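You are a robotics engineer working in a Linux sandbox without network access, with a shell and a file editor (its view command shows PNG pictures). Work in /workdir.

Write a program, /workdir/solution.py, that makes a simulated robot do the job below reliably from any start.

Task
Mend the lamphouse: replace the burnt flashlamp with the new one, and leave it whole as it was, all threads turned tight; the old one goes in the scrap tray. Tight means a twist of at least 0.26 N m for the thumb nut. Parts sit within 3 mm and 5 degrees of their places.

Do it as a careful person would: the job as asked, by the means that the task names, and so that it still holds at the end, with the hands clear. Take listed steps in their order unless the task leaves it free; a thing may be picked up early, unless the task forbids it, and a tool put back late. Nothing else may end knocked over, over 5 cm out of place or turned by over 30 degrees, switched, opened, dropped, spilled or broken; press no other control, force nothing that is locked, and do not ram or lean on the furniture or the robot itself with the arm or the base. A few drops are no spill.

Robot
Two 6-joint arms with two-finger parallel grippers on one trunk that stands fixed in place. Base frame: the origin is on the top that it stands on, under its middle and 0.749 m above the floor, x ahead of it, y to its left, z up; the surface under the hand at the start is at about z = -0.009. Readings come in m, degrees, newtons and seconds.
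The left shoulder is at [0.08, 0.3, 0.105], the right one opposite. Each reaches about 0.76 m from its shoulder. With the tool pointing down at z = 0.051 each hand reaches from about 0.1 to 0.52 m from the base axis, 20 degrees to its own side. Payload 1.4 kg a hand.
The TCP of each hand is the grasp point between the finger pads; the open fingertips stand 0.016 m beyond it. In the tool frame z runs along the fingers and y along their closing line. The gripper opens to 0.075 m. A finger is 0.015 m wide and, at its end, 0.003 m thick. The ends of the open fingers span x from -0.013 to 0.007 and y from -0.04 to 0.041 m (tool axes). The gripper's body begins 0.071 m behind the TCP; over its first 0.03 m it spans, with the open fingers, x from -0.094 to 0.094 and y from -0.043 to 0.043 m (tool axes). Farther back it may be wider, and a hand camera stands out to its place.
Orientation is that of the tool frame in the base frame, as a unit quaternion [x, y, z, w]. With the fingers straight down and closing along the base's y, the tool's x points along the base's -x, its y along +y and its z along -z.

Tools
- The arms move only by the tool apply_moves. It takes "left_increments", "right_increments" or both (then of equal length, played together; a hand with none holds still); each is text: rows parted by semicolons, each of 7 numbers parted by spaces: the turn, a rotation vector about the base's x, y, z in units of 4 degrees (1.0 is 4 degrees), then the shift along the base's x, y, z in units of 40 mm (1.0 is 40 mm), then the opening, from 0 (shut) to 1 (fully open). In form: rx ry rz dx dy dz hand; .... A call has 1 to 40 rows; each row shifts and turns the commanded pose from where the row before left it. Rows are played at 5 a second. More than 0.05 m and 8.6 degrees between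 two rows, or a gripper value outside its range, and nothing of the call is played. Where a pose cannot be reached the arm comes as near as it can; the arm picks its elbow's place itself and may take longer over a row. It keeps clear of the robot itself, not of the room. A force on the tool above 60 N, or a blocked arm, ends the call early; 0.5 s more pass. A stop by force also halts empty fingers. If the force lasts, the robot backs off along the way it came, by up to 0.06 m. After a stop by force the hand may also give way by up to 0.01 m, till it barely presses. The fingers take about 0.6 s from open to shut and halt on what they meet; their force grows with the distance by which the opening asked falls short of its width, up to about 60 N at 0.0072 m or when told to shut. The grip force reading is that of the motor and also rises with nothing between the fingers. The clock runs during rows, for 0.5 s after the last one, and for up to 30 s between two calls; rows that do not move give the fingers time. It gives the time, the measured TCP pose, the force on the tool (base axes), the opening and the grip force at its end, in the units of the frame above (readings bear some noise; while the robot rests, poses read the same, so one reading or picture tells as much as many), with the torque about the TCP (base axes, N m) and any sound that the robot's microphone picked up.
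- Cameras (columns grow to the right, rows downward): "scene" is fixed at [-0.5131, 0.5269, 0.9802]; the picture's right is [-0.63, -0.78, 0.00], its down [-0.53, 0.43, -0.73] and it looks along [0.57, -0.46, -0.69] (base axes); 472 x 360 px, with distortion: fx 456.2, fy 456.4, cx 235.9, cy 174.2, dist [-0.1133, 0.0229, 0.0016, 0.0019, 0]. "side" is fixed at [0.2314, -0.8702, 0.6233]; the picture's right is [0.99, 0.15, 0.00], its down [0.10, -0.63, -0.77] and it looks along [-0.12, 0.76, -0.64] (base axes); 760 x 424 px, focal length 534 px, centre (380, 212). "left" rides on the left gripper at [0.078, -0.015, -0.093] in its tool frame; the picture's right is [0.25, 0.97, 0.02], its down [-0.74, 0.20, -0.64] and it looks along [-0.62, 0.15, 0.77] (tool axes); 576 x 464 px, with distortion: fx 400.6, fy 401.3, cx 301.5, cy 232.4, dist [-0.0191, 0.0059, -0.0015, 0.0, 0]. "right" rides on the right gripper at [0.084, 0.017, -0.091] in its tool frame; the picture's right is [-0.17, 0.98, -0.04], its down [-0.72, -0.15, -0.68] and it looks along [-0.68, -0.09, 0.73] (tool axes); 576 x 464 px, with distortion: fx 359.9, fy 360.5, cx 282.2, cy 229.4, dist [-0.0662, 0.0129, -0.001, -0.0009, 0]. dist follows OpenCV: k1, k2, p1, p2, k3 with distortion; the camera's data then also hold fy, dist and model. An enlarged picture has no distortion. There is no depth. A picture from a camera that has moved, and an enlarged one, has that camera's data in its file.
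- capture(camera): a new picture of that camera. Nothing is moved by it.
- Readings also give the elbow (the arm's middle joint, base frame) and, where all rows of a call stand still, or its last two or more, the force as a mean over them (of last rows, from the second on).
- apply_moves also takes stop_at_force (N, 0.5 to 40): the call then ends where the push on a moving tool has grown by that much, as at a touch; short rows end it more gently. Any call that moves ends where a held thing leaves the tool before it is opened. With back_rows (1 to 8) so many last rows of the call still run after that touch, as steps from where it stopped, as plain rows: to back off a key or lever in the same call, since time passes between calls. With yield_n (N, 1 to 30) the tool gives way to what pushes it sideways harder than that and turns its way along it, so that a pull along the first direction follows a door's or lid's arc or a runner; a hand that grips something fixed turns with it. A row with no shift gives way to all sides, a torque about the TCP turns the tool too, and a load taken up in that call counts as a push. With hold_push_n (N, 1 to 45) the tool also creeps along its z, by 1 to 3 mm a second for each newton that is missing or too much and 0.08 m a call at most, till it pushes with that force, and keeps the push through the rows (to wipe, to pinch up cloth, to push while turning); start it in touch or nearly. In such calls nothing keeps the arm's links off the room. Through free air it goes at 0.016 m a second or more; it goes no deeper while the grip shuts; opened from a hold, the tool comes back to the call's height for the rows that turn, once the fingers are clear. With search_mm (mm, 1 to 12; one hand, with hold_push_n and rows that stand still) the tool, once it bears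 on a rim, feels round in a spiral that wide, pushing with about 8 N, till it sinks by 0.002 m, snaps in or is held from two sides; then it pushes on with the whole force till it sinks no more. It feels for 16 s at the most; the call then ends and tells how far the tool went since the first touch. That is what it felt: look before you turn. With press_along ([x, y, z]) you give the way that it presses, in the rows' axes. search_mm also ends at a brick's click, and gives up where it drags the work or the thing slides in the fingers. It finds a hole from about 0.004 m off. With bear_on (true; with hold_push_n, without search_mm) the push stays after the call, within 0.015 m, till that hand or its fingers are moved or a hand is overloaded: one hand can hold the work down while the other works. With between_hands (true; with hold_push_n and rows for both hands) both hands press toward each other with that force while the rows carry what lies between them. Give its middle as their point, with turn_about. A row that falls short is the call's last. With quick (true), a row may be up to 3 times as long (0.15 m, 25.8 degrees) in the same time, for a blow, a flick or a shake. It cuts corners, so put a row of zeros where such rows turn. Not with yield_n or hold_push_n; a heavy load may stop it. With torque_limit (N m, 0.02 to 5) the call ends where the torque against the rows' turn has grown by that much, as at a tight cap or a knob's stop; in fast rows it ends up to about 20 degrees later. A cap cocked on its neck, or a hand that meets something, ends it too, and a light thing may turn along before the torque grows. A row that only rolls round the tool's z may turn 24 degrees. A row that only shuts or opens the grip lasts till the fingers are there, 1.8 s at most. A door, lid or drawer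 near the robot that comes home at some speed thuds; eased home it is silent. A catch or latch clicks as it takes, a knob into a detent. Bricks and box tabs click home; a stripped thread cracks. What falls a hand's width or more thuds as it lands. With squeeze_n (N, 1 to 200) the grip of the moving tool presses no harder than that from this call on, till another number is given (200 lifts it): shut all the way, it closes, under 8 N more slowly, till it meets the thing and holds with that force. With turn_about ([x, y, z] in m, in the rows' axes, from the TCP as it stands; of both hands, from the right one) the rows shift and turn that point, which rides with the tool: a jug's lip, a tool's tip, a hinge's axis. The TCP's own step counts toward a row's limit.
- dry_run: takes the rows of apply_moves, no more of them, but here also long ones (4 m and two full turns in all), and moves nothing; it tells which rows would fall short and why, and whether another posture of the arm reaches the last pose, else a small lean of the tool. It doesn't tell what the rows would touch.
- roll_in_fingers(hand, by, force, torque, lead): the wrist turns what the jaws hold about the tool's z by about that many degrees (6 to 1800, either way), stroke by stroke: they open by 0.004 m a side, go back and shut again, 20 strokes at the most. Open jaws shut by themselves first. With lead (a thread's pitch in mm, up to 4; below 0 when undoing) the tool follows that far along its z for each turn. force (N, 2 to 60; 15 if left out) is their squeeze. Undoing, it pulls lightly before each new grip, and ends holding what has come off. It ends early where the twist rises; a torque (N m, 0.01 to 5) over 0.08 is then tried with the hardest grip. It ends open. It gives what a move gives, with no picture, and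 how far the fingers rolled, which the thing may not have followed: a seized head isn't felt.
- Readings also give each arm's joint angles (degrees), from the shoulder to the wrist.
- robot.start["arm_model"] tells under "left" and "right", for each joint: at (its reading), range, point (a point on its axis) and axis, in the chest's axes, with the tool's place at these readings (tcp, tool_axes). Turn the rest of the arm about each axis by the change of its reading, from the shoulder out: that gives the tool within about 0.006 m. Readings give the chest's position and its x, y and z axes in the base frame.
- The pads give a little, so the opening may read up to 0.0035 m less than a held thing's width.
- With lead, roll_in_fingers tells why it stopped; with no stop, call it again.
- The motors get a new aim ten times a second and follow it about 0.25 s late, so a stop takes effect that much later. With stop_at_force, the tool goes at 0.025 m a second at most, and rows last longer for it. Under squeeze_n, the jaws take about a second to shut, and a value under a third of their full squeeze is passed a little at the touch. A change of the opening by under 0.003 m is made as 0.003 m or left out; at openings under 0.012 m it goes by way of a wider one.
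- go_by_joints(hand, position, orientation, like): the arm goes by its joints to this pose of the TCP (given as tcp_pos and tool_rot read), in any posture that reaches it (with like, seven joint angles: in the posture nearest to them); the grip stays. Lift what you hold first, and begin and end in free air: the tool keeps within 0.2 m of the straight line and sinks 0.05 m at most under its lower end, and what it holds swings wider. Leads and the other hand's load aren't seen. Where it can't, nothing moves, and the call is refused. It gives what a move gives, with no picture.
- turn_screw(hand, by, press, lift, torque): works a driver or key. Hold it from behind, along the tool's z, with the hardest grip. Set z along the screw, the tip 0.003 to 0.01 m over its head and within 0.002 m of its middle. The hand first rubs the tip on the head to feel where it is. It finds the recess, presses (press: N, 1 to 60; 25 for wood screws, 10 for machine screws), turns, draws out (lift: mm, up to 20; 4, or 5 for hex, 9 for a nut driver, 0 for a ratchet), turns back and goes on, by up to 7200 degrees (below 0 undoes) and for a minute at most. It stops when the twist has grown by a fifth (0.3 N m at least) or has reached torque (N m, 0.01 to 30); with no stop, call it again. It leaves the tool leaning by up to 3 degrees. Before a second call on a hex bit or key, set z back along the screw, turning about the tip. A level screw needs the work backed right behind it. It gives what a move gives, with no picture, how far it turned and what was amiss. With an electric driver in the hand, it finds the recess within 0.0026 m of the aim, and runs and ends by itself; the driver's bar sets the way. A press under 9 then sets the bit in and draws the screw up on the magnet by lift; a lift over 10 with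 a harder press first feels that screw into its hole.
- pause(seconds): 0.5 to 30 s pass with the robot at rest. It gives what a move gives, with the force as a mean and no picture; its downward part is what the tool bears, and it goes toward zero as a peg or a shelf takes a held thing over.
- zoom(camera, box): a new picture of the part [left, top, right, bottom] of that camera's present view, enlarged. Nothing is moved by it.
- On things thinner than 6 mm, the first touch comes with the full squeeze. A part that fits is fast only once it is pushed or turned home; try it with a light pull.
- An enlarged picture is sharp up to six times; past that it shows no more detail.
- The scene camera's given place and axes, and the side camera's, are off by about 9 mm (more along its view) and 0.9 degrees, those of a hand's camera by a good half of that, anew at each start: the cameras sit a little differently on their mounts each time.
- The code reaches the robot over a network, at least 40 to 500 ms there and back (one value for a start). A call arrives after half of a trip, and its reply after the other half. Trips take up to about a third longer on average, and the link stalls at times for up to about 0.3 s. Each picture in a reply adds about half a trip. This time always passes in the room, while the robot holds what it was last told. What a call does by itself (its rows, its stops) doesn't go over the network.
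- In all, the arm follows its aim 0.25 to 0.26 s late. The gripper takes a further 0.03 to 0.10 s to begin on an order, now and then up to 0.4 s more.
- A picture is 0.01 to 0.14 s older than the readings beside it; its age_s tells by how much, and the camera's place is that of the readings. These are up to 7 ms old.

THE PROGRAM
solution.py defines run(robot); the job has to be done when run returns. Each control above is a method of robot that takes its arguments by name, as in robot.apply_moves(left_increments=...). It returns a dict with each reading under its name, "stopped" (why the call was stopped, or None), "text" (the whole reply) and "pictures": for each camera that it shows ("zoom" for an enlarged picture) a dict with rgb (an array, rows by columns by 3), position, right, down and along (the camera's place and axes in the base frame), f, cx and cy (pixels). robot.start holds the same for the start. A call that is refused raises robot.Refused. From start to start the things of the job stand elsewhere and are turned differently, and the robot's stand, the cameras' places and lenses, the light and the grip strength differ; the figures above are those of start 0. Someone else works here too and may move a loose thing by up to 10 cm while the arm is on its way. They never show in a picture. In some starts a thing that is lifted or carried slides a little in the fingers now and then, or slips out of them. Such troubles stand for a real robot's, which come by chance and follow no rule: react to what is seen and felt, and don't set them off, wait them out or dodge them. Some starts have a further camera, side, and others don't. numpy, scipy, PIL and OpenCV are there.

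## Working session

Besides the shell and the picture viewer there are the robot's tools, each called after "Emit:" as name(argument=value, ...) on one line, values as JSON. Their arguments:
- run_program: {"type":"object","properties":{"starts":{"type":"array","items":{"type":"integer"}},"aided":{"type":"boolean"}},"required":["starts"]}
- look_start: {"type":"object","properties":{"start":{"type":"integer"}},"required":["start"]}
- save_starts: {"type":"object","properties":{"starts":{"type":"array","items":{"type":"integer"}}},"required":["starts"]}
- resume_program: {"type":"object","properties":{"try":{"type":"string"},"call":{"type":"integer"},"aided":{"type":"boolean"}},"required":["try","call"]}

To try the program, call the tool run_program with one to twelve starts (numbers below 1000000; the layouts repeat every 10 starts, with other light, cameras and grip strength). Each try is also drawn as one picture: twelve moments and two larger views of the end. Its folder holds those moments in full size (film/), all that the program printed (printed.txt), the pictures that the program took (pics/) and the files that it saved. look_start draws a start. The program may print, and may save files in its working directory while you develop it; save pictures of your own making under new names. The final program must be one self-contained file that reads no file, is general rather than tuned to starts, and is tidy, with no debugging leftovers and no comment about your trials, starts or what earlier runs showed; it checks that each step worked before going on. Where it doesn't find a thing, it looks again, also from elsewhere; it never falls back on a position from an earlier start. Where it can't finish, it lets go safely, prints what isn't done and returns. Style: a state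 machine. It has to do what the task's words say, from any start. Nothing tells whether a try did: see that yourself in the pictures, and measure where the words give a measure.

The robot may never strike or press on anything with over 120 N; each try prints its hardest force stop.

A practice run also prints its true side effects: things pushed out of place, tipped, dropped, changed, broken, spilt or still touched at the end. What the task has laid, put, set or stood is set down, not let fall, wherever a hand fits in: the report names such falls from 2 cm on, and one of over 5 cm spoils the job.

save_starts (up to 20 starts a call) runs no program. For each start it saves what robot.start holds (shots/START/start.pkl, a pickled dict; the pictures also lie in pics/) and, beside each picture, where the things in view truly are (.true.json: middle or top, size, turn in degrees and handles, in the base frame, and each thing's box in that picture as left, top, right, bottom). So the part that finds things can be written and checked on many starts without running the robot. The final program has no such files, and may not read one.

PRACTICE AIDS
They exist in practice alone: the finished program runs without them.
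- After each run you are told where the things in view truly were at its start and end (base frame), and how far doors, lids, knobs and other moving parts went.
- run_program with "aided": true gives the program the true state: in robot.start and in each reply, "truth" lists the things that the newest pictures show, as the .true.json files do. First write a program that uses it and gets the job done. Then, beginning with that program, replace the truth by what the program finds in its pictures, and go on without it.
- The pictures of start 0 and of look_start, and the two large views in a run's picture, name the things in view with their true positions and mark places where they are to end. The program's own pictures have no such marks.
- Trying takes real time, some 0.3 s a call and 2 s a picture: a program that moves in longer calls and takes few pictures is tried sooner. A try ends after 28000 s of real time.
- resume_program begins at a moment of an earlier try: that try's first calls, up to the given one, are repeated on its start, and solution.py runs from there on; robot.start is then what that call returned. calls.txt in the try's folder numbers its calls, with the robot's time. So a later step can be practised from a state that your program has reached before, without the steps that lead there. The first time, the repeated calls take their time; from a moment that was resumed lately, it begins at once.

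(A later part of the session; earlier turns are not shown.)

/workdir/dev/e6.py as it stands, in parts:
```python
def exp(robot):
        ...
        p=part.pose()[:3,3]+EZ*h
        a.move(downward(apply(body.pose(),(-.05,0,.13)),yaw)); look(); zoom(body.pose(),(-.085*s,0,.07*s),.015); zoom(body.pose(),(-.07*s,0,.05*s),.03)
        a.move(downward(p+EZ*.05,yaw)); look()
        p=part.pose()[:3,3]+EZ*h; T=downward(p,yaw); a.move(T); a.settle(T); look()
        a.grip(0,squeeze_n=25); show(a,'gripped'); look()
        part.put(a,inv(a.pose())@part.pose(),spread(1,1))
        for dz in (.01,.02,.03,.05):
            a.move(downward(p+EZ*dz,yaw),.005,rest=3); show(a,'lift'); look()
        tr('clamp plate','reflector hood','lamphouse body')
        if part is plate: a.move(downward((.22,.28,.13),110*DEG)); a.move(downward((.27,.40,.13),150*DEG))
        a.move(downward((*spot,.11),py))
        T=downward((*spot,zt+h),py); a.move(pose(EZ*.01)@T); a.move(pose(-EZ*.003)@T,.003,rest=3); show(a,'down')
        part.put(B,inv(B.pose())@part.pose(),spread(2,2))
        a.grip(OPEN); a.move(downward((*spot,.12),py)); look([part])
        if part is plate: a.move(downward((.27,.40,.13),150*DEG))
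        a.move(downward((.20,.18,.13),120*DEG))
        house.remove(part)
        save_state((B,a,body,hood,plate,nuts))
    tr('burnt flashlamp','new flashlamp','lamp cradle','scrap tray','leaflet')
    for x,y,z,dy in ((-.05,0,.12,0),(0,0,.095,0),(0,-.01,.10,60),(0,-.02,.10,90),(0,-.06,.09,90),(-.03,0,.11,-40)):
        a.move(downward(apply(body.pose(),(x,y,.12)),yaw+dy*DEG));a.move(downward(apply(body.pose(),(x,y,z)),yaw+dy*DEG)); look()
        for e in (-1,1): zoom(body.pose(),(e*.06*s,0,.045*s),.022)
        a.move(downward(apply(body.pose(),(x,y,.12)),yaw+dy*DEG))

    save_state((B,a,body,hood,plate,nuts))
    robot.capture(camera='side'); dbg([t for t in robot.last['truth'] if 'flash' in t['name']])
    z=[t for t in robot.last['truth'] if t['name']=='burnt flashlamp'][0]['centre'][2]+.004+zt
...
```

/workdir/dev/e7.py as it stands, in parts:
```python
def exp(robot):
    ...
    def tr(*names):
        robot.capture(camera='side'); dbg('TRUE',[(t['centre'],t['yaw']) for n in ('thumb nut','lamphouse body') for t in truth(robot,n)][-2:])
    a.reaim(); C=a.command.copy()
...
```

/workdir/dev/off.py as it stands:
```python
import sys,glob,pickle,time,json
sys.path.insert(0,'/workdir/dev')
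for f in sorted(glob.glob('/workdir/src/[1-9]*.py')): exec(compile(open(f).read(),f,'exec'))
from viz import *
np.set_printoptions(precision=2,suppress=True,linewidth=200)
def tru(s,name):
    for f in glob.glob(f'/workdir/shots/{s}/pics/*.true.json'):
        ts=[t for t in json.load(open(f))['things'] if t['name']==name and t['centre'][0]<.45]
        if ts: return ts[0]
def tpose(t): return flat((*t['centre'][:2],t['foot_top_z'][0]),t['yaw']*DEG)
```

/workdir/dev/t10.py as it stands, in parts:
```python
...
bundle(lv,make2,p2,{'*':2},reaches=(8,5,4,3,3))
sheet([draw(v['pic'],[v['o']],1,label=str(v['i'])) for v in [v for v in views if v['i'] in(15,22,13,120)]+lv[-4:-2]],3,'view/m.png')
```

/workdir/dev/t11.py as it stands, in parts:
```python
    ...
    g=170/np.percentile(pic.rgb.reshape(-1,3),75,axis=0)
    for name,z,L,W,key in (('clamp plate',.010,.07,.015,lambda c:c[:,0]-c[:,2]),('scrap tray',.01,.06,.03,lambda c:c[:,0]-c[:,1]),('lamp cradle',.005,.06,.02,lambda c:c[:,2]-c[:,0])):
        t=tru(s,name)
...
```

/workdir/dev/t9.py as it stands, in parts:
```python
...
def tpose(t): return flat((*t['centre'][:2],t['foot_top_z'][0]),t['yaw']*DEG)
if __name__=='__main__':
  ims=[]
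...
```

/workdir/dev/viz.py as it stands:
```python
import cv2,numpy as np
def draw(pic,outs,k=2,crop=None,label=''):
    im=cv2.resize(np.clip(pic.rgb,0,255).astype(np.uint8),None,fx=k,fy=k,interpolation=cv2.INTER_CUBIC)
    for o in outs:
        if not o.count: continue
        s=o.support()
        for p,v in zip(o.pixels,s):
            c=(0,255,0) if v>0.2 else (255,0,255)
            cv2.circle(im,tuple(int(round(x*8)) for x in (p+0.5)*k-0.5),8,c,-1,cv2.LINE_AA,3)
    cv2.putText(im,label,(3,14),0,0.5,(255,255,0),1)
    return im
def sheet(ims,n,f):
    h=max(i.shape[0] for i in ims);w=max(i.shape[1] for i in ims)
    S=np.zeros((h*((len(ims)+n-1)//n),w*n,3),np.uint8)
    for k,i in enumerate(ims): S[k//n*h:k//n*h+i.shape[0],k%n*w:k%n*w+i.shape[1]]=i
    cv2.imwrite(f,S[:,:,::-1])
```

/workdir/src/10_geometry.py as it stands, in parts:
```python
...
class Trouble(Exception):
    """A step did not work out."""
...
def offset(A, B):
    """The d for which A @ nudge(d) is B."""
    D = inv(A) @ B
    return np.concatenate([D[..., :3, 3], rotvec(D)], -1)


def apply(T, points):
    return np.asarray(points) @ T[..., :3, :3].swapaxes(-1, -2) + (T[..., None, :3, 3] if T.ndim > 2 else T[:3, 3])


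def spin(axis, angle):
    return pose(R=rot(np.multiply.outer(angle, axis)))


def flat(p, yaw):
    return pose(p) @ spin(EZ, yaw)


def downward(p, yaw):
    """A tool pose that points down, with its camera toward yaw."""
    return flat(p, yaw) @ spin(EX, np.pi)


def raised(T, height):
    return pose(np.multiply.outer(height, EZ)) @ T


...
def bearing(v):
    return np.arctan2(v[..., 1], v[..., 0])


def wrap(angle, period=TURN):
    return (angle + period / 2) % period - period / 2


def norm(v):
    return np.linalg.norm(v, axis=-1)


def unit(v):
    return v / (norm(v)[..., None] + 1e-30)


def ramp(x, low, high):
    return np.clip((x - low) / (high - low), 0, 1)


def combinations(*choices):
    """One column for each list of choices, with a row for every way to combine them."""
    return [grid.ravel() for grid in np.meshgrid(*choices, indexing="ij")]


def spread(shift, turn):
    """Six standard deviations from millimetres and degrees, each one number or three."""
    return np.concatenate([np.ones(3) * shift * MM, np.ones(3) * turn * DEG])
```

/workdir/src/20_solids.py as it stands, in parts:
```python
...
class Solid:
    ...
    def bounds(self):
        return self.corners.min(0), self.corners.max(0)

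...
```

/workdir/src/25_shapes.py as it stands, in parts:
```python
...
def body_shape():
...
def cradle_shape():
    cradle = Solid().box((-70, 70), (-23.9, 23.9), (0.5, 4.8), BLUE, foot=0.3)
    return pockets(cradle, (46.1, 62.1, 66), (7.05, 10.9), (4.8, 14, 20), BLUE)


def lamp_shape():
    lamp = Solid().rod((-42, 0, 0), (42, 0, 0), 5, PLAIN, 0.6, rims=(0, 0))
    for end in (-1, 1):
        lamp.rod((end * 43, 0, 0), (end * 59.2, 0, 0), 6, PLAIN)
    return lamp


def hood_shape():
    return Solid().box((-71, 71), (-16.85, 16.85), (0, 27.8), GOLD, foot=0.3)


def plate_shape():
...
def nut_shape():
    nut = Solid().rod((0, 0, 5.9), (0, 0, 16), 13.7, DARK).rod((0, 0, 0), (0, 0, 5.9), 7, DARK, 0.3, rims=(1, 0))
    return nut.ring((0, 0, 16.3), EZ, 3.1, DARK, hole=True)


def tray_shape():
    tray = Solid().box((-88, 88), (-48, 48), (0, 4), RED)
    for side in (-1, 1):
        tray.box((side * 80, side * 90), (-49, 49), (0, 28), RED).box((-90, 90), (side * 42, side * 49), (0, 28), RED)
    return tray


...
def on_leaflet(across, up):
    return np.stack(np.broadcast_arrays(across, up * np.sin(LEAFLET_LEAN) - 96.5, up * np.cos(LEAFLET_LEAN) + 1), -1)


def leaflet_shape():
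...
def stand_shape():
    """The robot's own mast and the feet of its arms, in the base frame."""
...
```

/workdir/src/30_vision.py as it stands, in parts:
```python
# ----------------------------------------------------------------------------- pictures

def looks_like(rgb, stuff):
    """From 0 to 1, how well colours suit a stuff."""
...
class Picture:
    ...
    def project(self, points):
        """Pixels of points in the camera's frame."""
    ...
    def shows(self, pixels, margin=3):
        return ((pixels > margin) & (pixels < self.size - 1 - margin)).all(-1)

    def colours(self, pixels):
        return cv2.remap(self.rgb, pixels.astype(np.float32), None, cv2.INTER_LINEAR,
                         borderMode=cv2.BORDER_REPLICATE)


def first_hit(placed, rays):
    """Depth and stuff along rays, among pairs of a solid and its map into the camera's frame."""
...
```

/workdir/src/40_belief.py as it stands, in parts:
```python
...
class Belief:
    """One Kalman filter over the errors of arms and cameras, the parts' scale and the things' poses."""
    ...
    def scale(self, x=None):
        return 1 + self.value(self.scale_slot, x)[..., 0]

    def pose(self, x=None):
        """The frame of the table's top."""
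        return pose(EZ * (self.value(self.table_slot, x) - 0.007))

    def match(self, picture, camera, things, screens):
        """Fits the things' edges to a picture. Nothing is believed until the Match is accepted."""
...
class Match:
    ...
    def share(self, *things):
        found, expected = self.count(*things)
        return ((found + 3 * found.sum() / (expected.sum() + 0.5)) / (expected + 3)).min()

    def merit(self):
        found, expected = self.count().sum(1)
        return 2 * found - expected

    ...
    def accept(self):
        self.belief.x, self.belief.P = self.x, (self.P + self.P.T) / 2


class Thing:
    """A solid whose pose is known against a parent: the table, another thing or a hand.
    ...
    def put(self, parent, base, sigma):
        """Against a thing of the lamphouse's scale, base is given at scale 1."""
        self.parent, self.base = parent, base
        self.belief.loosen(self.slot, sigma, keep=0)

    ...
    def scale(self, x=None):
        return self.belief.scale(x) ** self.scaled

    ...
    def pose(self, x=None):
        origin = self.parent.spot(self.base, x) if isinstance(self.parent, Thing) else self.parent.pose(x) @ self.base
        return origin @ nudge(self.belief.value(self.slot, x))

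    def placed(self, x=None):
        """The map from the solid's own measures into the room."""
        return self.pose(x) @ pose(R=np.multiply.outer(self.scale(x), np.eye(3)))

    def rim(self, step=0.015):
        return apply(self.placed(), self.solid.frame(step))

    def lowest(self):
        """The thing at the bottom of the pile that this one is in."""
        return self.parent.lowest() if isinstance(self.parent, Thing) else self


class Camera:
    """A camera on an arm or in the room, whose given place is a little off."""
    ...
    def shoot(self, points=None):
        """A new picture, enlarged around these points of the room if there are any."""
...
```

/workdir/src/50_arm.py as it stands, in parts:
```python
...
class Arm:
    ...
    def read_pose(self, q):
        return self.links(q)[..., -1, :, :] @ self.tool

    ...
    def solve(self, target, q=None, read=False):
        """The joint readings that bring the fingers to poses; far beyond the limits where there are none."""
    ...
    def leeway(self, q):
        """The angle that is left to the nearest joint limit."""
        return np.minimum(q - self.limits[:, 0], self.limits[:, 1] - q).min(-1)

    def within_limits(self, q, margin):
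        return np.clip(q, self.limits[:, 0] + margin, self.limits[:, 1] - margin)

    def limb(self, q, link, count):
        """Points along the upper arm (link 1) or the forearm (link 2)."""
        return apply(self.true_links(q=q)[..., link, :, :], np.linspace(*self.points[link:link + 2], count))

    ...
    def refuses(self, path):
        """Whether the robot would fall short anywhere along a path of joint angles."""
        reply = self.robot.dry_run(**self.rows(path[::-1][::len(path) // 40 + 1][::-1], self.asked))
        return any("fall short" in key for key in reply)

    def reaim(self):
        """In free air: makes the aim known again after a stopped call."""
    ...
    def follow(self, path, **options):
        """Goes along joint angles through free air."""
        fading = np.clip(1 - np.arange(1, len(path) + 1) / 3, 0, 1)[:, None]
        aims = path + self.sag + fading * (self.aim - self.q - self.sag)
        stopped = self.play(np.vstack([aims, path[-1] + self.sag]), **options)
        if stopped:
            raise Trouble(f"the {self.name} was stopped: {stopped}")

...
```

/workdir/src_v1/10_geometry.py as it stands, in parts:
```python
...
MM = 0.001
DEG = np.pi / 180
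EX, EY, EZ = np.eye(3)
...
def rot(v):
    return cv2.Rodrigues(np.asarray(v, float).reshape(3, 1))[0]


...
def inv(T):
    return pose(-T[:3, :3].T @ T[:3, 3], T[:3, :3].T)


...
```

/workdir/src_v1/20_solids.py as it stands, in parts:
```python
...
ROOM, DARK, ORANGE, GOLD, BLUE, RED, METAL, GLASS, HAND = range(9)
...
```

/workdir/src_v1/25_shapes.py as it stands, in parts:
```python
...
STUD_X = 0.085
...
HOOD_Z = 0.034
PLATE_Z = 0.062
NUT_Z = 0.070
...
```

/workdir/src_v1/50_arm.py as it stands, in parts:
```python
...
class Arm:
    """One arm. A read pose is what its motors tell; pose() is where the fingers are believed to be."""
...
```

```bash
cd /workdir && cat > src/55_view.py <<'EOF'
# ----------------------------------------------------------------------------- seeking things in a picture

CELL = 0.004
CHART = np.stack(np.meshgrid(np.arange(-0.1, 0.55, CELL), np.arange(-0.65, 0.65, CELL), 0, indexing="ij"), -1)[:, :, 0]


def peaks(score, least, size, count=3):
    """The indices of the highest summits."""
    at = np.argwhere((score == ndimage.maximum_filter(score, size)) & (score > least))
    return at[np.argsort(-score[tuple(at.T)])[:count]]


class View:
    """A picture, read as a chart of the table."""

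    def __init__(self, room, camera, points=None):
        self.room, self.camera, self.picture = room, camera, camera.shoot(points)

    def chart(self, height, skip=()):
        """The colours at this height over the table, and where nothing known but skip hides them."""
        T = self.camera.pose()
        points = apply(self.room.belief.pose(), CHART + height * EZ)
        local = apply(inv(T), points)
        pixels = self.picture.project(local)
        shown = self.picture.shows(pixels) & (local[..., 2] > 0.03)
        rays, distance = unit(local[shown]), norm(local[shown])
        screens = [(thing.solid, inv(T) @ thing.placed()) for thing in self.room.screens(skip)]
        clear = first_hit(screens, rays)[0] > distance + 0.03
        for arm in self.room.arms:
            for centre in apply(inv(T), np.vstack([arm.limb(arm.q, link, 8) for link in (1, 2)])):
                along = np.clip(rays @ centre, 0, distance)
                clear &= centre @ centre - along * (2 * rays @ centre - along) > 0.045 ** 2
        shown[shown] = clear
        return self.picture.colours(pixels), shown

    def bare(self):
        """Where the chart shows the bare table."""
        rgb, shown = self.chart(0)
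        shown &= self.room.among_things()
        if shown.sum() < 500:
            return np.zeros_like(shown)
        tone = np.log((rgb + 5) / (np.percentile(rgb[shown], 60, axis=0) + 5))
        rough = ndimage.morphological_gradient(tone.mean(-1), 3)
        return shown & (np.ptp(tone, axis=-1) < 0.2) & (np.abs(tone.mean(-1) + 0.15) < 0.5) & (rough < 0.3)

    def guesses(self, thing):
        """Poses on the table where the picture shows something like the thing's mark."""
        if thing.mark is None:
            return self.leaflet_guesses()
        stuff, length, width, height = thing.mark
        rgb, shown = self.chart(height * MM, self.room.pile(thing))
        like = looks_like(rgb, stuff) * shown
        if stuff in (PLAIN, DARK):
            around = cv2.medianBlur(np.clip(rgb, 0, 255).astype(np.uint8), 15).astype(float)
            like *= ramp(norm(rgb - around) / (norm(around) + 10), 0.06, 0.2 if stuff == PLAIN else 0.5)
        yaws = np.arange(-180, 0, 6) * DEG
        patch = np.moveaxis(np.mgrid[-30:31, -30:31, 0:1], 0, -1)[:, :, 0] * CELL / MM
        score = []
        for yaw in yaws:
            beyond = (np.abs(patch @ rot(EZ * yaw))[..., :2] - np.array([length, width]) * thing.scale() / 2).max(-1)
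            inside, ring = ramp(beyond, 2, -2), (beyond > 7) & (beyond < 18)
            score.append((cv2.filter2D(like, -1, 1.4 * inside - ring) - cv2.filter2D(0.4 * shown, -1, inside))
                         / inside.sum())
        lift = -thing.solid.bounds()[0][2] * EZ
        return [flat(CHART[i, j] + lift * (lift > 0), yaws[np.array(score)[:, i, j].argmax()])
                for i, j in peaks(np.max(score, 0), 0.12, 9)]

    def leaflet_guesses(self):
        """Poses on the table where the picture shows something like the leaflet's print."""
        back = inv(self.camera.pose()) @ self.room.belief.pose()
        square = 0.015 * self.picture.focal[0] / norm(apply(back, (0.35, 0, 0.1)))
        grey = self.picture.rgb.min(2) + 10
        ink = 1 - grey / cv2.morphologyEx(grey, cv2.MORPH_CLOSE, np.ones((int(4.5 * square),) * 2))
        ink = cv2.GaussianBlur(ink, (0, 0), 0.35 * square)
        printed = np.float32([[int(digit) for digit in row] for row in LEAFLET_INK.replace(".", "0").split()])
        printed = cv2.resize(printed, None, fx=2, fy=2)
        across, yaws, ranges = np.arange(-700, 700, 7.5), np.arange(-134, -45, 4) * DEG, np.arange(0.2, 0.52, 0.012)
        strip = on_leaflet(across, np.arange(296, 0, -7.5)[:, None]) * MM
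        score = np.zeros((len(yaws), len(ranges), len(across) - printed.shape[1] + 1))
        for i, j in np.ndindex(score.shape[:2]):
            pixels = self.picture.project(apply(back @ spin(EZ, yaws[i]) @ pose(EY * ranges[j]), strip))
            seen = cv2.remap(ink, pixels.astype(np.float32), None, cv2.INTER_LINEAR, borderValue=0.15)
            score[i, j] = cv2.matchTemplate(seen, printed, cv2.TM_CCOEFF_NORMED)[0]
        return [spin(EZ, yaws[i]) @ pose(((across[k] + 206) * MM, ranges[j], 0)) for i, j, k in peaks(score, 0.3, 5)]


EOF
cat > src/60_room.py <<'EOF'
# ----------------------------------------------------------------------------- the room and ways through it

ON_TABLE = spread((8, 8, 0.1), (0.05, 0.05, 5))
JOINT_EFFORT = np.array([0.3, 0.3, 0.3, 0.15, 0.15, 0.08])


class Room:
    """The arms and all things, with the means to move among them."""

    def __init__(self, robot):
        self.belief = belief = Belief()
        self.arms = [Arm(robot, belief, side) for side in ("left", "right")]
        self.cameras = [Camera(robot, belief, name) for name in ("scene", "side") if name in robot.start["pictures"]]
        self.stand = Thing(belief, "stand", stand_shape(), scaled=False)
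        self.leaflet = Thing(belief, "leaflet", leaflet_shape(), scaled=False)
        self.tray = Thing(belief, "scrap tray", tray_shape(), (RED, 176, 102, 16), scaled=False)
        self.cradle = Thing(belief, "lamp cradle", cradle_shape(), (BLUE, 140, 50, 7))
        self.body = Thing(belief, "lamphouse", body_shape(), (ORANGE, 200, 46, 70))
        self.old_lamp = Thing(belief, "burnt flashlamp", lamp_shape(), (PLAIN, 120, 12, 6))
        self.new_lamp = Thing(belief, "new flashlamp", lamp_shape(), (PLAIN, 120, 12, 6))
        self.hood = Thing(belief, "reflector hood", hood_shape(), (GOLD, 146, 40, 18))
        self.plate = Thing(belief, "clamp plate", plate_shape(), (ORANGE, 200, 46, 8))
        self.nuts = [Thing(belief, which + " thumb nut", nut_shape(), (DARK, 26, 26, 12))
                     for which in ("first", "second")]
        self.things = [self.stand, self.leaflet, self.tray, self.cradle, self.body, self.old_lamp, self.new_lamp,
                       self.hood, self.plate, *self.nuts]
        self.stand.put(belief, pose(0.007 * EZ), spread(0, 0))
        self.postures = {arm: self.sample_postures(arm) for arm in self.arms}

    def known(self, skip=()):
        return [thing for thing in self.things if thing.lowest().parent and thing not in skip]

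    def screens(self, skip=()):
        return self.known(skip) + [arm for arm in self.arms if arm not in skip]

    def pile(self, thing):
        """The thing with all that it lies on or under."""
        return [other for other in self.things if other.lowest() is thing.lowest()]

    def among_things(self):
        """The part of the chart that lies between the robot and the things that stand on its table."""
        points = [thing.rim()[:, :2] for thing in self.known([self.stand]) if thing.parent is self.belief]
        sides = ConvexHull(np.vstack(points + [arm.base[:2] for arm in self.arms] + [(-0.04, 0)])).equations
        return (CHART[..., :2] @ sides[:, :2].T + sides[:, 2]).max(-1) < 0

    def sample_postures(self, arm, count=3000):
        """Joint angles with the hand all over the table, pointing down or leaning outward."""
        way, reach, height, roll = self.belief.random.uniform((-115 * DEG, 0.13, 0.05, -112 * DEG),
                                                              (115 * DEG, 0.48, 0.21, 112 * DEG), (count, 4)).T
        places = arm.base + np.column_stack([reach * np.cos(way), reach * np.sin(way), height])
        q = arm.solve(downward(places, way + np.pi + roll), read=True)
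        return arm.within_limits(q[arm.leeway(q) > -12 * DEG], 3 * DEG)

    def clearance(self, arm, q, gap=None, load=None, skip=(), table=True):
        """For rows of joint angles, how far the hand, the forearm and a load keep from everything.

        load is points in the tool's frame; left out, it is the thing that the hand holds."""
        if load is None:
            load = apply(inv(arm.pose()), arm.held.rim()) if arm.held else np.zeros((0, 3))
        balls = np.vstack([arm.balls(gap), np.pad(load, ((0, 0), (0, 1)))])
        centres, radii = apply(arm.pose(q=q), balls[:, :3]), balls[:, 3]
        shoulder, elbow = np.split(arm.limb(q, 1, 2), 2, -2)
        bone = elbow - shoulder
        along = np.clip(((centres - shoulder) * bone).sum(-1) / (bone * bone).sum(-1), 0, 1)
        least = (norm(centres - shoulder - along[..., None] * bone) - radii - 0.036).min(-1)
        centres, radii = np.concatenate([centres, arm.limb(q, 2, 6)], -2), np.pad(radii, (0, 6), constant_values=0.045)
        other, = [other for other in self.arms if other is not arm]
        theirs = np.vstack([apply(other.pose(), other.balls()[:, :3]), other.limb(other.q, 1, 6),
                            other.limb(other.q, 2, 6)])
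        points = centres.reshape(-1, 3)
        apart = points[:, 2] - self.belief.pose()[2, 3] if table else np.ones(len(points))
        near = ((points > theirs.min(0) - 0.15) & (points < theirs.max(0) + 0.15)).all(1)
        sizes = np.pad(other.balls()[:, 3], (0, 12), constant_values=0.045) + 0.01
        apart[near] = np.minimum(apart[near], (cdist(points[near], theirs) - sizes).min(1))
        for thing in self.known(skip):
            if thing is not arm.held:
                distance = thing.solid.distance(apply(np.linalg.inv(thing.placed()), points)) * thing.scale()
                apart = np.minimum(apart, distance - (0.004 if thing in (self.leaflet, self.stand) else 0))
        return np.minimum(least, (apart.reshape(centres.shape[:-1]) - radii).min(-1))

    @staticmethod
    def stretch(arm, a, b):
        """Rows of joint angles from a to b, without a."""
        T = arm.read_pose(np.linspace(a, b, 6))
        step = offset(T[:-1], T[1:])
        count = int(5 * max(norm(step[:, :3]).max() / 0.022, norm(step[:, 3:]).max() / (7 * DEG))) + 1
        return np.linspace(a, b, count + 1)[1:]

    def route(self, arm, goal, margin):
        """Rows of joint angles to a goal, by a short way that keeps well clear and carries a load low."""
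        ends = np.array([arm.q, goal])
        margin = min(margin, self.clearance(arm, ends).min() - 0.002)
        postures = self.belief.random.permutation(self.postures[arm])[:900]
        lifted = np.vstack([arm.solve(raised(arm.pose(q=ends), height), ends) for height in (0.02, 0.045, 0.08)])
        nodes = np.vstack([arm.within_limits(lifted[arm.leeway(lifted) > -15 * DEG], 2 * DEG), postures])
        nodes = np.vstack([ends, nodes[self.clearance(arm, nodes) > margin + 0.004]])
        length = cdist(nodes * JOINT_EFFORT, nodes * JOINT_EFFORT)
        height = arm.read_pose(nodes)[:, 2, 3]
        cost = length * (1 + (3 * (height + height[:, None]) if arm.held else 0)) + 0.03
        checked = np.eye(len(nodes), dtype=bool)
        for attempt in range(400):
            if attempt == 40:
                cost[(length > 0.22) & ~checked] = np.inf
            before = dijkstra(cost, indices=1, return_predecessors=True)[1]
            way = [0]
            while way[-1] > 1 or len(way) == 1:
                way.append(before[way[-1]])
            if way[-1] < 0:
                break
            legs = {(a, b): self.stretch(arm, nodes[a], nodes[b]) for a, b in zip(way, way[1:])}
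            if all(checked[leg] for leg in legs):
                return np.vstack(list(legs.values()))
            for (a, b), rows in legs.items():
                if not checked[a, b]:
                    clear = self.clearance(arm, np.linspace(nodes[a], nodes[b], 2 * len(rows) + 1))
                    toll = np.inf if clear.min() < margin else 4 * ramp(clear, 0.03, 0).mean() * length[a, b]
                    cost[a, b] = cost[b, a] = cost[a, b] + toll
                    checked[a, b] = checked[b, a] = True
        raise Trouble(f"there is no free way for the {arm.name}")

    def go(self, arm, goal):
        """Takes an arm through free air to these joint angles."""
        if arm.adrift:
            arm.reaim()
        for margin in (0.01, 0.016, 0.024):
            path = self.route(arm, goal, margin)
            if not arm.refuses(path):
                arm.follow(path)
                arm.sag += 0.15 * (np.clip(arm.aim - arm.q, -2 * DEG, 2 * DEG) - arm.sag)
                return
        raise Trouble(f"the {arm.name} would meet the robot itself")

    def rest(self, arm):
        """Folds an arm away on its own side."""
        way, reach = combinations(np.arange(0, 100, 10) * DEG, [0.19, 0.23, 0.28])
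        turned = way * np.sign(arm.base[1])
        places = arm.base + np.column_stack([reach * np.cos(turned), reach * np.sin(turned), 0.165 + 0 * way])
        q = arm.within_limits(arm.solve(downward(places, turned + np.pi), read=True), 3 * DEG)
        goal = q[np.argmax(np.minimum(self.clearance(arm, q), 0.035) - 0.01 * np.abs(way - 40 * DEG) - 0.05 * reach)]
        if np.abs(goal - arm.q).max() > 12 * DEG:
            self.go(arm, goal)


EOF
cat > dev/t12.py <<'EOF'
from off import *
class Still:
    class Refused(Exception): pass
    def __init__(s,k): s.start=pickle.load(open(f'/workdir/shots/{k}/start.pkl','rb'))
    def capture(s,camera): return {'pictures':s.start['pictures']}
    def go_by_joints(s,**k): return s.start
if __name__=='__main__':
  ims=[]
  for k in map(int,sys.argv[1:]) if sys.argv[1:] else range(40):
    R=Room(Still(k)); B=R.belief; v=View(R,R.cameras[0]); t0=time.time(); msg=f'{k:2d} '
    R.hood.put(R.body,pose(EZ*HOOD_Z),spread(.3,.1));R.plate.put(R.body,pose(EZ*PLATE_Z),spread(.3,.1)); R.new_lamp.put(R.cradle,pose(EZ*CRADLE_Z),spread(.3,.1))
    for n,e in zip(R.nuts,(-1,1)): n.put(R.body,pose((e*STUD_X,0,NUT_Z)),spread(.3,.1))
    lines=[]
    for th,name in ((R.leaflet,'leaflet'),(R.body,'lamphouse body'),(R.tray,'scrap tray'),(R.cradle,'lamp cradle')):
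        t=tru(k,name); best=None; res=[]
        def err(T): return '?' if not t else '%.0f/%.0f'%(norm((T-tpose(t))[:2,3])*1000,wrap(bearing(T[:,0])-t['yaw']*DEG,np.pi)/DEG)
        for g in v.guesses(th):
            th.put(B,g,ON_TABLE); m=B.match(v.picture,v.camera,R.pile(th),R.screens(R.pile(th))); res.append((m.merit(),g,m))
        if not res: th.parent=None; msg+='| none '; continue
        i=int(np.argmax([r[0] for r in res])); _,g,m=res[i]; th.base=g
        if m.x is None: th.parent=None; continue
        m.accept(); lines+=m.lines
        msg+=f'| {i} {err(res[0][1])}>{err(th.pose())} s{m.share():.2f} m'+','.join('%.0f'%r[0] for r in res)+' '
    print(msg,'%.1fs'%(time.time()-t0),flush=True); ims.append(draw(v.picture,lines,1,label=str(k)))
  sheet(ims[:12],4,'view/m.png')
EOF
python3 dev/t12.py
```

```text
 0 | 1 21/-1>18/-1 s0.66 m5,5,1 | 0 3/-1>7/-1 s0.72 m29 | 0 10/0>8/0 s0.64 m6 | 0 6/2>8/1 s0.59 m10,0  2.1s
 1 | 0 11/0>10/0 s0.65 m4,-4,-5 | 0 10/-2>2/0 s0.85 m47 | 0 5/-1>8/0 s0.50 m1 | 0 2/2>4/1 s0.37 m-1  1.9s
 2 | 0 31/-1>30/1 s0.52 m2,-3,-3 | 0 18/-2>19/1 s0.73 m35,-48,-64 | 0 21/0>20/3 s0.44 m-3 | 2 446/-39>24/12 s0.36 m-8,-12,-6  2.3s
 3 | 0 10/-1>8/-2 s0.72 m6,-1,-0 | 0 5/-2>3/0 s0.74 m30 | 0 12/0>3/-2 s0.55 m4 | none  1.8s
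 4 | 0 ?>? s0.71 m8,-3,-3 | 0 ?>? s0.78 m38 | 0 ?>? s0.42 m-2,-19 | 0 ?>? s0.59 m10  1.8s
 5 | 0 9/-2>8/-2 s0.71 m8,-2,-2 | 0 8/1>3/-0 s0.67 m31 | 0 9/8>4/3 s0.40 m-4,-17  1.7s
 6 | 0 17/-1>14/-1 s0.61 m4,-1,-2 | 0 11/3>12/1 s0.76 m41 | 0 15/-2>9/1 s0.63 m12 | 0 18/-1>19/1 s0.70 m18  1.7s
 7 | 1 31/1>30/0 s0.53 m2,2,-2 | 0 21/0>21/0 s0.72 m26 | 0 28/3>25/3 s0.37 m-3 | 0 20/4>19/2 s0.47 m2  1.7s
 8 | 0 23/2>20/1 s0.61 m3,-0,-4 | 0 13/1>14/-0 s0.65 m22 | 0 22/7>16/6 s0.32 m-8 | 0 17/0>14/-4 s0.45 m0  1.7s
 9 | 0 18/-1>14/0 s0.61 m4,-2,-2 | 0 12/-1>13/0 s0.72 m35 | 0 11/3>6/2 s0.46 m0 | none  1.7s
10 | 0 26/-1>26/-1 s0.67 m7,7,2 | 0 29/-1>27/-1 s0.69 m30,-23 | 0 30/0>35/0 s0.65 m5 | 0 23/2>22/-1 s0.70 m23  1.9s
11 | 0 30/0>28/0 s0.68 m5,-3,-3 | 0 6/-2>12/0 s0.62 m17 | 0 18/-1>14/-1 s0.57 m4 | 0 17/-4>19/1 s0.49 m1  1.8s
12 | 0 13/-1>12/-1 s0.77 m9,-3,-2 | 0 17/-2>15/-0 s0.80 m48 | 0 19/0>25/3 s0.38 m-4 | 0 11/-3>11/-1 s0.68 m11  1.8s
13 | 1 32/-1>27/1 s0.66 m5,5,-2 | 0 25/-2>24/2 s0.79 m40 | 0 26/0>21/1 s0.46 m-2 | 0 30/6>29/3 s0.39 m2  1.8s
14 | 0 ?>? s0.51 m3,3,-5 | 0 ?>? s0.73 m36 | 1 ?>? s0.27 m-17,-8 | 0 ?>? s0.55 m7  1.9s
15 | 0 11/-2>11/-2 s0.71 m8,8,-3 | 1 24/1>14/0 s0.73 m31,34,-43 | 0 5/2>16/2 s0.34 m-11,-16 | 0 27/9>28/3 s0.40 m1  2.0s
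16 | 1 27/-1>23/-0 s0.67 m7,7,-4 | 0 22/-3>18/0 s0.77 m44 | 0 14/-2>14/0 s0.44 m-2 | 0 26/-1>25/-1 s0.62 m15  1.8s
17 | 0 15/1>12/0 s0.68 m7,-3,-3 | 0 8/0>10/-0 s0.68 m37 | 0 9/3>4/2 s0.35 m-10 | 0 11/4>14/1 s0.31 m-7  1.8s
18 | 0 22/-2>22/-0 s0.51 m1,-4,-4 | 0 52/1>47/-0 s0.66 m23 | 1 98/-89>49/1 s0.44 m-3,-3 | 0 56/0>62/1 s0.45 m-2  1.7s
19 | 1 40/-1>28/1 s0.62 m3,3,-2 | 0 18/-1>20/0 s0.78 m43 | 0 25/3>17/1 s0.46 m1 | 0 23/4>22/0 s0.71 m9  1.7s
20 | 0 15/-1>14/-1 s0.75 m7,0,0 | 0 5/-1>9/-0 s0.69 m36 | 0 15/0>11/3 s0.41 m-6 | 0 7/2>9/-1 s0.66 m22  1.8s
21 | 0 8/0>8/0 s0.69 m6,6,5 | 0 15/-2>10/0 s0.73 m39 | 0 9/-1>17/1 s0.36 m-6 | 0 7/2>5/2 s0.33 m2  1.8s
22 | 0 18/-1>16/-0 s0.56 m4,3,-2 | 0 10/-2>13/0 s0.75 m43 | 0 20/0>21/1 s0.41 m-7 | 0 2/3>8/-2 s0.53 m7,-11  1.8s
23 | 0 21/-1>20/-0 s0.65 m5,-1,-1 | 0 17/-2>16/1 s0.70 m34 | 0 25/0>14/-0 s0.57 m6 | 0 23/0>36/3 s0.39 m0  1.7s
24 | 1 ?>? s0.60 m6,6,-2 | 0 ?>? s0.75 m36 | 0 ?>? s0.33 m-13,-16 | 0 ?>? s0.74 m16  1.8s
25 | 0 23/-2>23/-1 s0.59 m5,-1,-1 | 0 27/-5>24/0 s0.67 m26 | 0 13/2>23/2 s0.45 m-1,-17 | none  1.8s
26 | 0 13/-1>10/-1 s0.69 m6,-1,-1 | 1 17/3>13/1 s0.77 m42,45 | 0 20/-2>15/1 s0.29 m-14 | 0 15/-1>15/0 s0.63 m13  1.9s
27 | 0 24/-3>26/-1 s0.58 m4,-2,-1 | 0 35/0>31/0 s0.68 m24 | 1 24/-3>81/-89 s0.39 m-11,3 | 0 42/4>38/2 s0.64 m9,-21,-17  1.8s
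28 | 1 4/2>9/0 s0.70 m7,7,-3 | 0 2/1>3/0 s0.75 m38 | 0 15/7>13/5 s0.39 m-7 | 0 5/0>9/-0 s0.45 m0  1.9s
29 | 0 34/-1>33/-2 s0.62 m3,3,-0 | 0 26/-1>27/-1 s0.71 m29 | 0 25/-3>20/-1 s0.48 m1 | 0 31/-2>32/1 s0.47 m4  1.9s
30 | 0 10/3>9/0 s0.63 m6,-1,-2 | 0 17/-1>14/1 s0.75 m37 | 0 14/0>19/1 s0.40 m-2 | 0 19/2>23/1 s0.58 m8  1.8s
31 | 0 17/0>16/-1 s0.64 m4,-4,-1 | 0 3/-2>9/-1 s0.65 m19 | 0 7/-1>1/-0 s0.53 m3 | 0 18/2>18/2 s0.55 m4  1.8s
32 | 0 8/-1>9/-0 s0.67 m7,-4,-2 | 0 9/4>7/-0 s0.77 m44 | none | none  1.8s
33 | 0 26/-1>25/-1 s0.68 m7,-4,-4 | 0 19/-2>19/1 s0.73 m40 | 0 22/0>17/1 s0.41 m-1 | 0 22/0>22/1 s0.46 m10,-2  1.9s
34 | 0 ?>? s0.66 m32 | 0 ?>? s0.47 m-2,-16,-15 | 0 ?>? s0.73 m7  1.6s
35 | 0 14/-2>13/-1 s0.72 m7,7,-4 | 0 14/1>12/-0 s0.75 m39 | 0 5/2>14/1 s0.45 m-1 | 0 16/3>12/0 s0.53 m8  1.8s
36 | 0 16/-1>13/-1 s0.69 m7,-0,-6 | 0 5/-3>4/1 s0.70 m31 | 0 13/-2>10/2 s0.40 m-3 | 0 7/5>6/-0 s0.63 m13  1.8s
37 | 2 314/-3>658/33 s0.54 m0,0,1 | 0 5/0>3/0 s0.76 m48,-39,-39 | 0 1/-3>7/1 s0.43 m1 | none  1.7s
38 | 0 29/2>30/2 s0.63 m4,3,-3 | 0 60/1>55/0 s0.61 m14 | 0 50/1>51/2 s0.50 m3 | 0 949/-48>947/-45 s0.50 m0,-20  1.8s
39 | 0 13/-1>12/-2 s0.64 m5,-2,-4 | 0 19/-1>17/-1 s0.70 m33 | 0 9/-3>19/-0 s0.38 m-7 | none  1.8s
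```

```bash
cd /workdir && python3 dev/t12.py 34 37 38 18 27 32 14 2 >/dev/null; python3 - <<'EOF'
import sys; sys.path.insert(0,'dev')
from off import *
import subprocess
fs=[f for k in (0,1,2,3,7,8,9,34,37,38) for f in sorted(glob.glob(f'shots/{k}/pics/*left.png')+glob.glob(f'shots/{k}/pics/*right.png'))]
sheet([cv2.resize(cv2.imread(f)[:,:,::-1],None,fx=.55,fy=.55,interpolation=cv2.INTER_AREA) for f in fs],6,'view/m2.png')
print([k for k in range(40) if not glob.glob(f'shots/{k}/pics/*side.png')])
EOF
```

```text
[]
```

View /workdir/view/m.png

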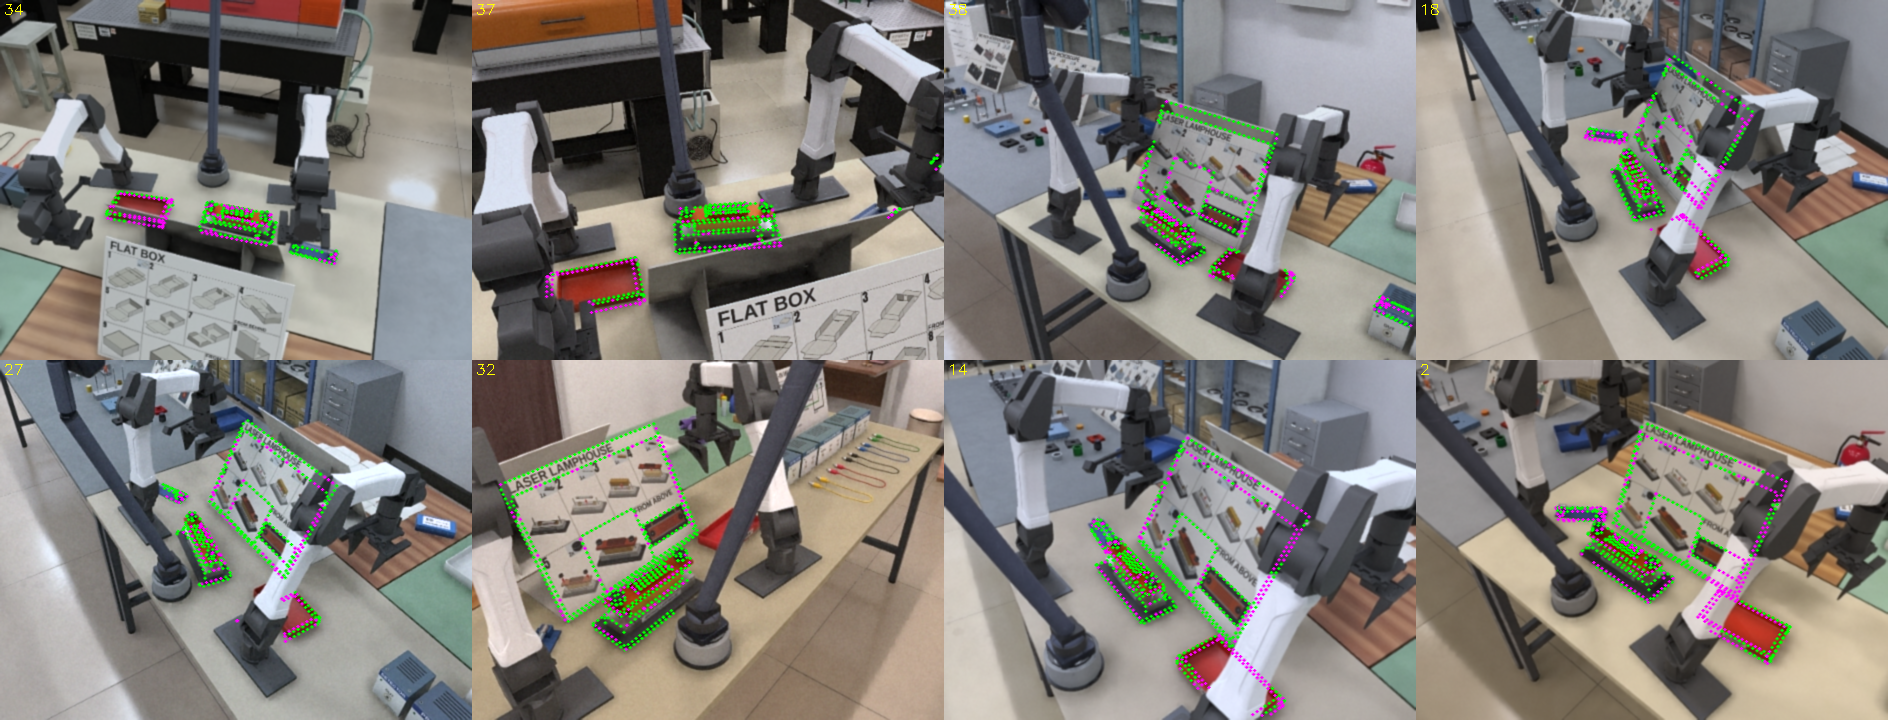

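View /workdir/view/m2.png

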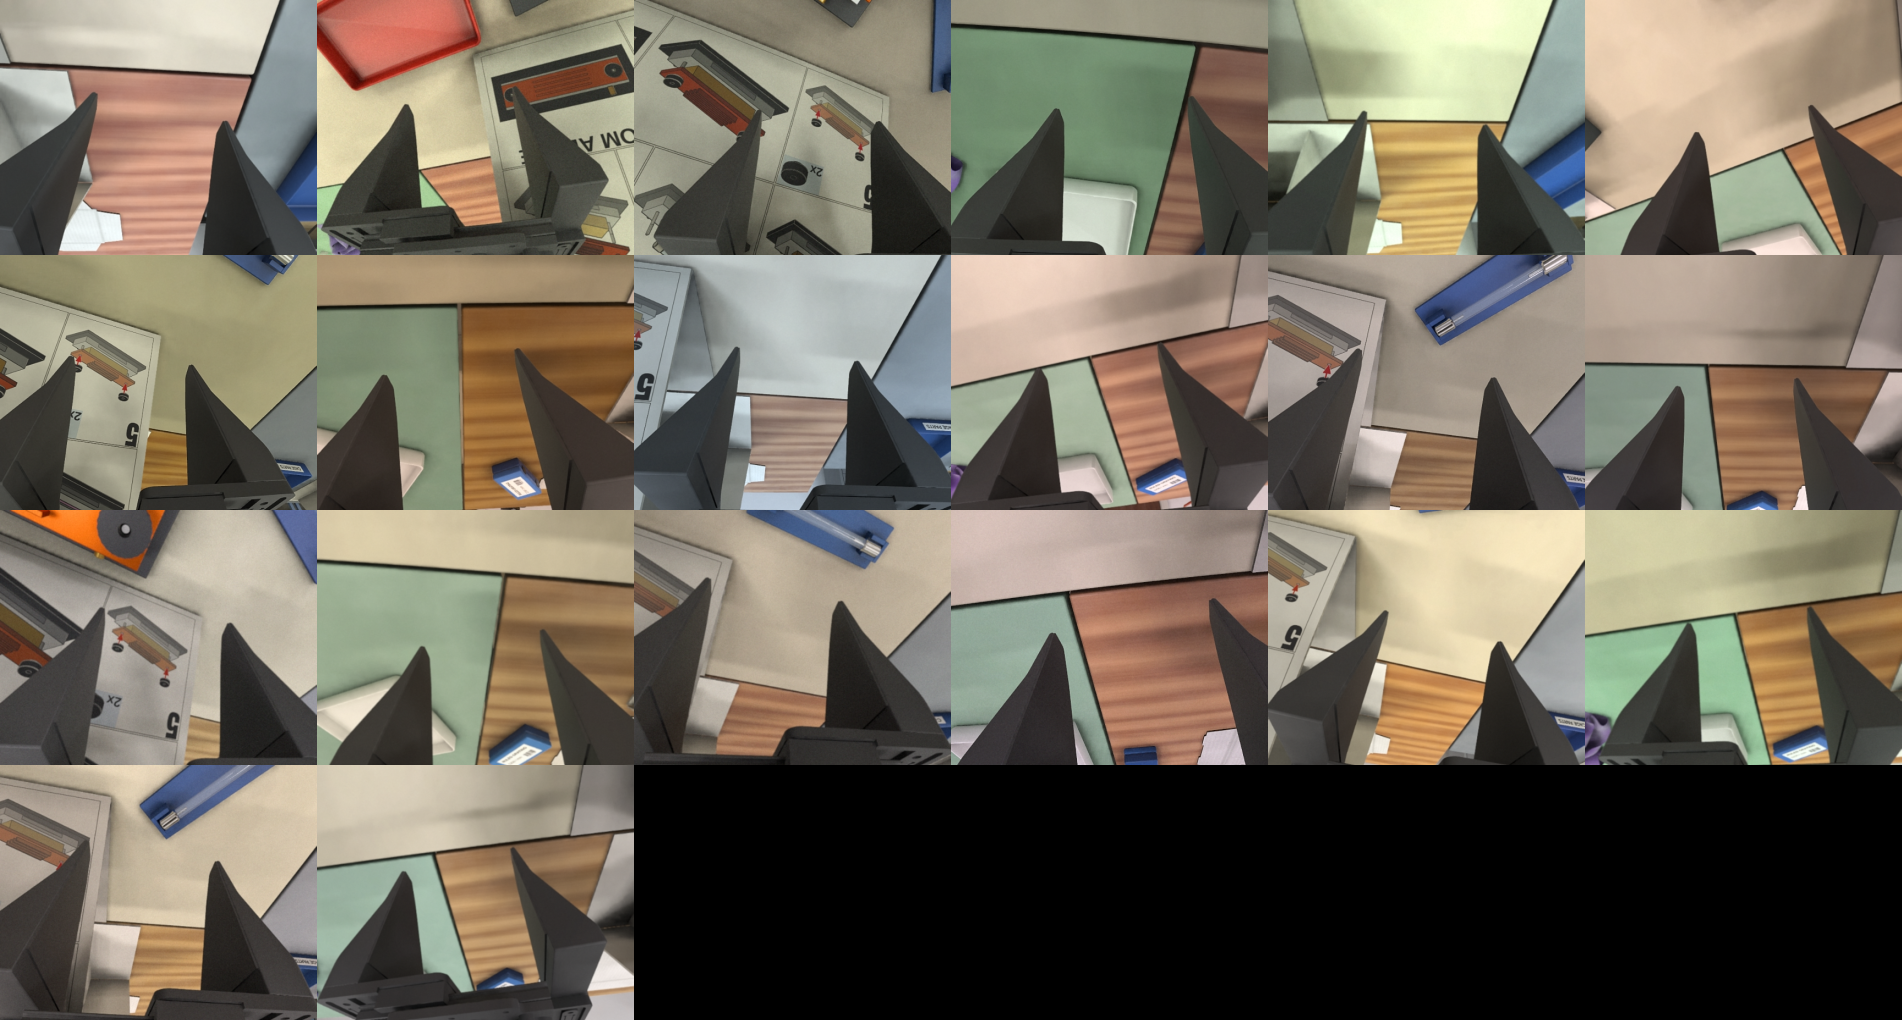

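```bash
cd /workdir
python3 - <<'EOF'
import sys; sys.path.insert(0,'dev')
from off import *
ims=[]
for k in (0,1,2,3,5,6,7,8,9,10,11,12):
    t=tru(k,'scrap tray'); b=tru(k,'lamphouse body'); l=tru(k,'leaflet'); c=tru(k,'lamp cradle')
    print(k,t['size'],t['centre'],t['yaw'],'|',b['size'][0],b['centre'][:2],b['yaw'],'|',l['centre'][:2],l['yaw'],'|',c and (c['centre'][:2],c['yaw']))
for f in ('shots/0/pics/000_right.png','shots/10/pics/000_right.png','shots/20/pics/000_right.png'): ims.append(cv2.imread(f)[:,:,::-1])
L=pickle.load(open('runs/010_start5/log.pkl','rb'))
ps=[(i,r['pictures']['left']['rgb']) for i,(n,k,r) in enumerate(L) if n=='capture' and k['camera']=='left' and 269<i+151<278]
ims+=[p for i,p in ps][:3]
sheet(ims,3,'view/m.png')
EOF
```

```text
0 [0.171, 0.093, 0.027] [0.269, -0.371, 0.005] -78.0 | 0.236 [0.197, -0.145] -71.0 | [0.379, -0.069] -81.0 | ([0.114, 0.125], -122.0)
1 [0.17, 0.094, 0.027] [0.163, -0.085, 0.004] -101.0 | 0.213 [0.182, 0.236] -112.0 | [0.378, 0.164] -102.0 | ([0.244, 0.428], -152.0)
2 [0.173, 0.096, 0.026] [0.239, -0.321, 0.007] -78.0 | 0.242 [0.153, 0.0] -82.0 | [0.353, -0.034] -81.0 | ([0.187, 0.252], -51.0)
3 [0.179, 0.098, 0.028] [0.18, -0.135, 0.01] -96.0 | 0.247 [0.16, 0.123] -100.0 | [0.389, 0.102] -101.0 | ([0.213, 0.374], -108.0)
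5 [0.178, 0.095, 0.028] [0.206, -0.189, 0.01] -92.0 | 0.217 [0.186, 0.088] -91.0 | [0.378, 0.084] -92.0 | ([0.187, 0.361], -81.0)
6 [0.177, 0.093, 0.028] [0.189, -0.157, 0.009] -94.0 | 0.247 [0.231, 0.127] -105.0 | [0.395, 0.089] -101.0 | ([0.251, 0.412], -101.0)
7 [0.167, 0.095, 0.028] [0.207, -0.234, 0.005] -93.0 | 0.236 [0.135, 0.062] -102.0 | [0.373, 0.061] -91.0 | ([0.196, 0.396], -70.0)
8 [0.177, 0.093, 0.028] [0.198, -0.227, 0.011] -91.0 | 0.228 [0.207, 0.04] -103.0 | [0.381, 0.045] -96.0 | ([0.285, 0.358], -48.0)
9 [0.17, 0.096, 0.027] [0.168, -0.105, 0.007] -105.0 | 0.246 [0.236, 0.177] -107.0 | [0.395, 0.125] -105.0 | ([0.23, 0.421], -124.0)
10 [0.171, 0.093, 0.027] [0.269, -0.371, 0.005] -78.0 | 0.236 [0.197, -0.145] -71.0 | [0.379, -0.069] -81.0 | ([0.114, 0.125], -122.0)
11 [0.17, 0.094, 0.027] [0.163, -0.085, 0.004] -101.0 | 0.213 [0.182, 0.236] -112.0 | [0.378, 0.164] -102.0 | ([0.244, 0.428], -152.0)
12 [0.173, 0.096, 0.026] [0.239, -0.321, 0.007] -78.0 | 0.242 [0.153, 0.0] -82.0 | [0.353, -0.034] -81.0 | ([0.187, 0.252], -51.0)
```

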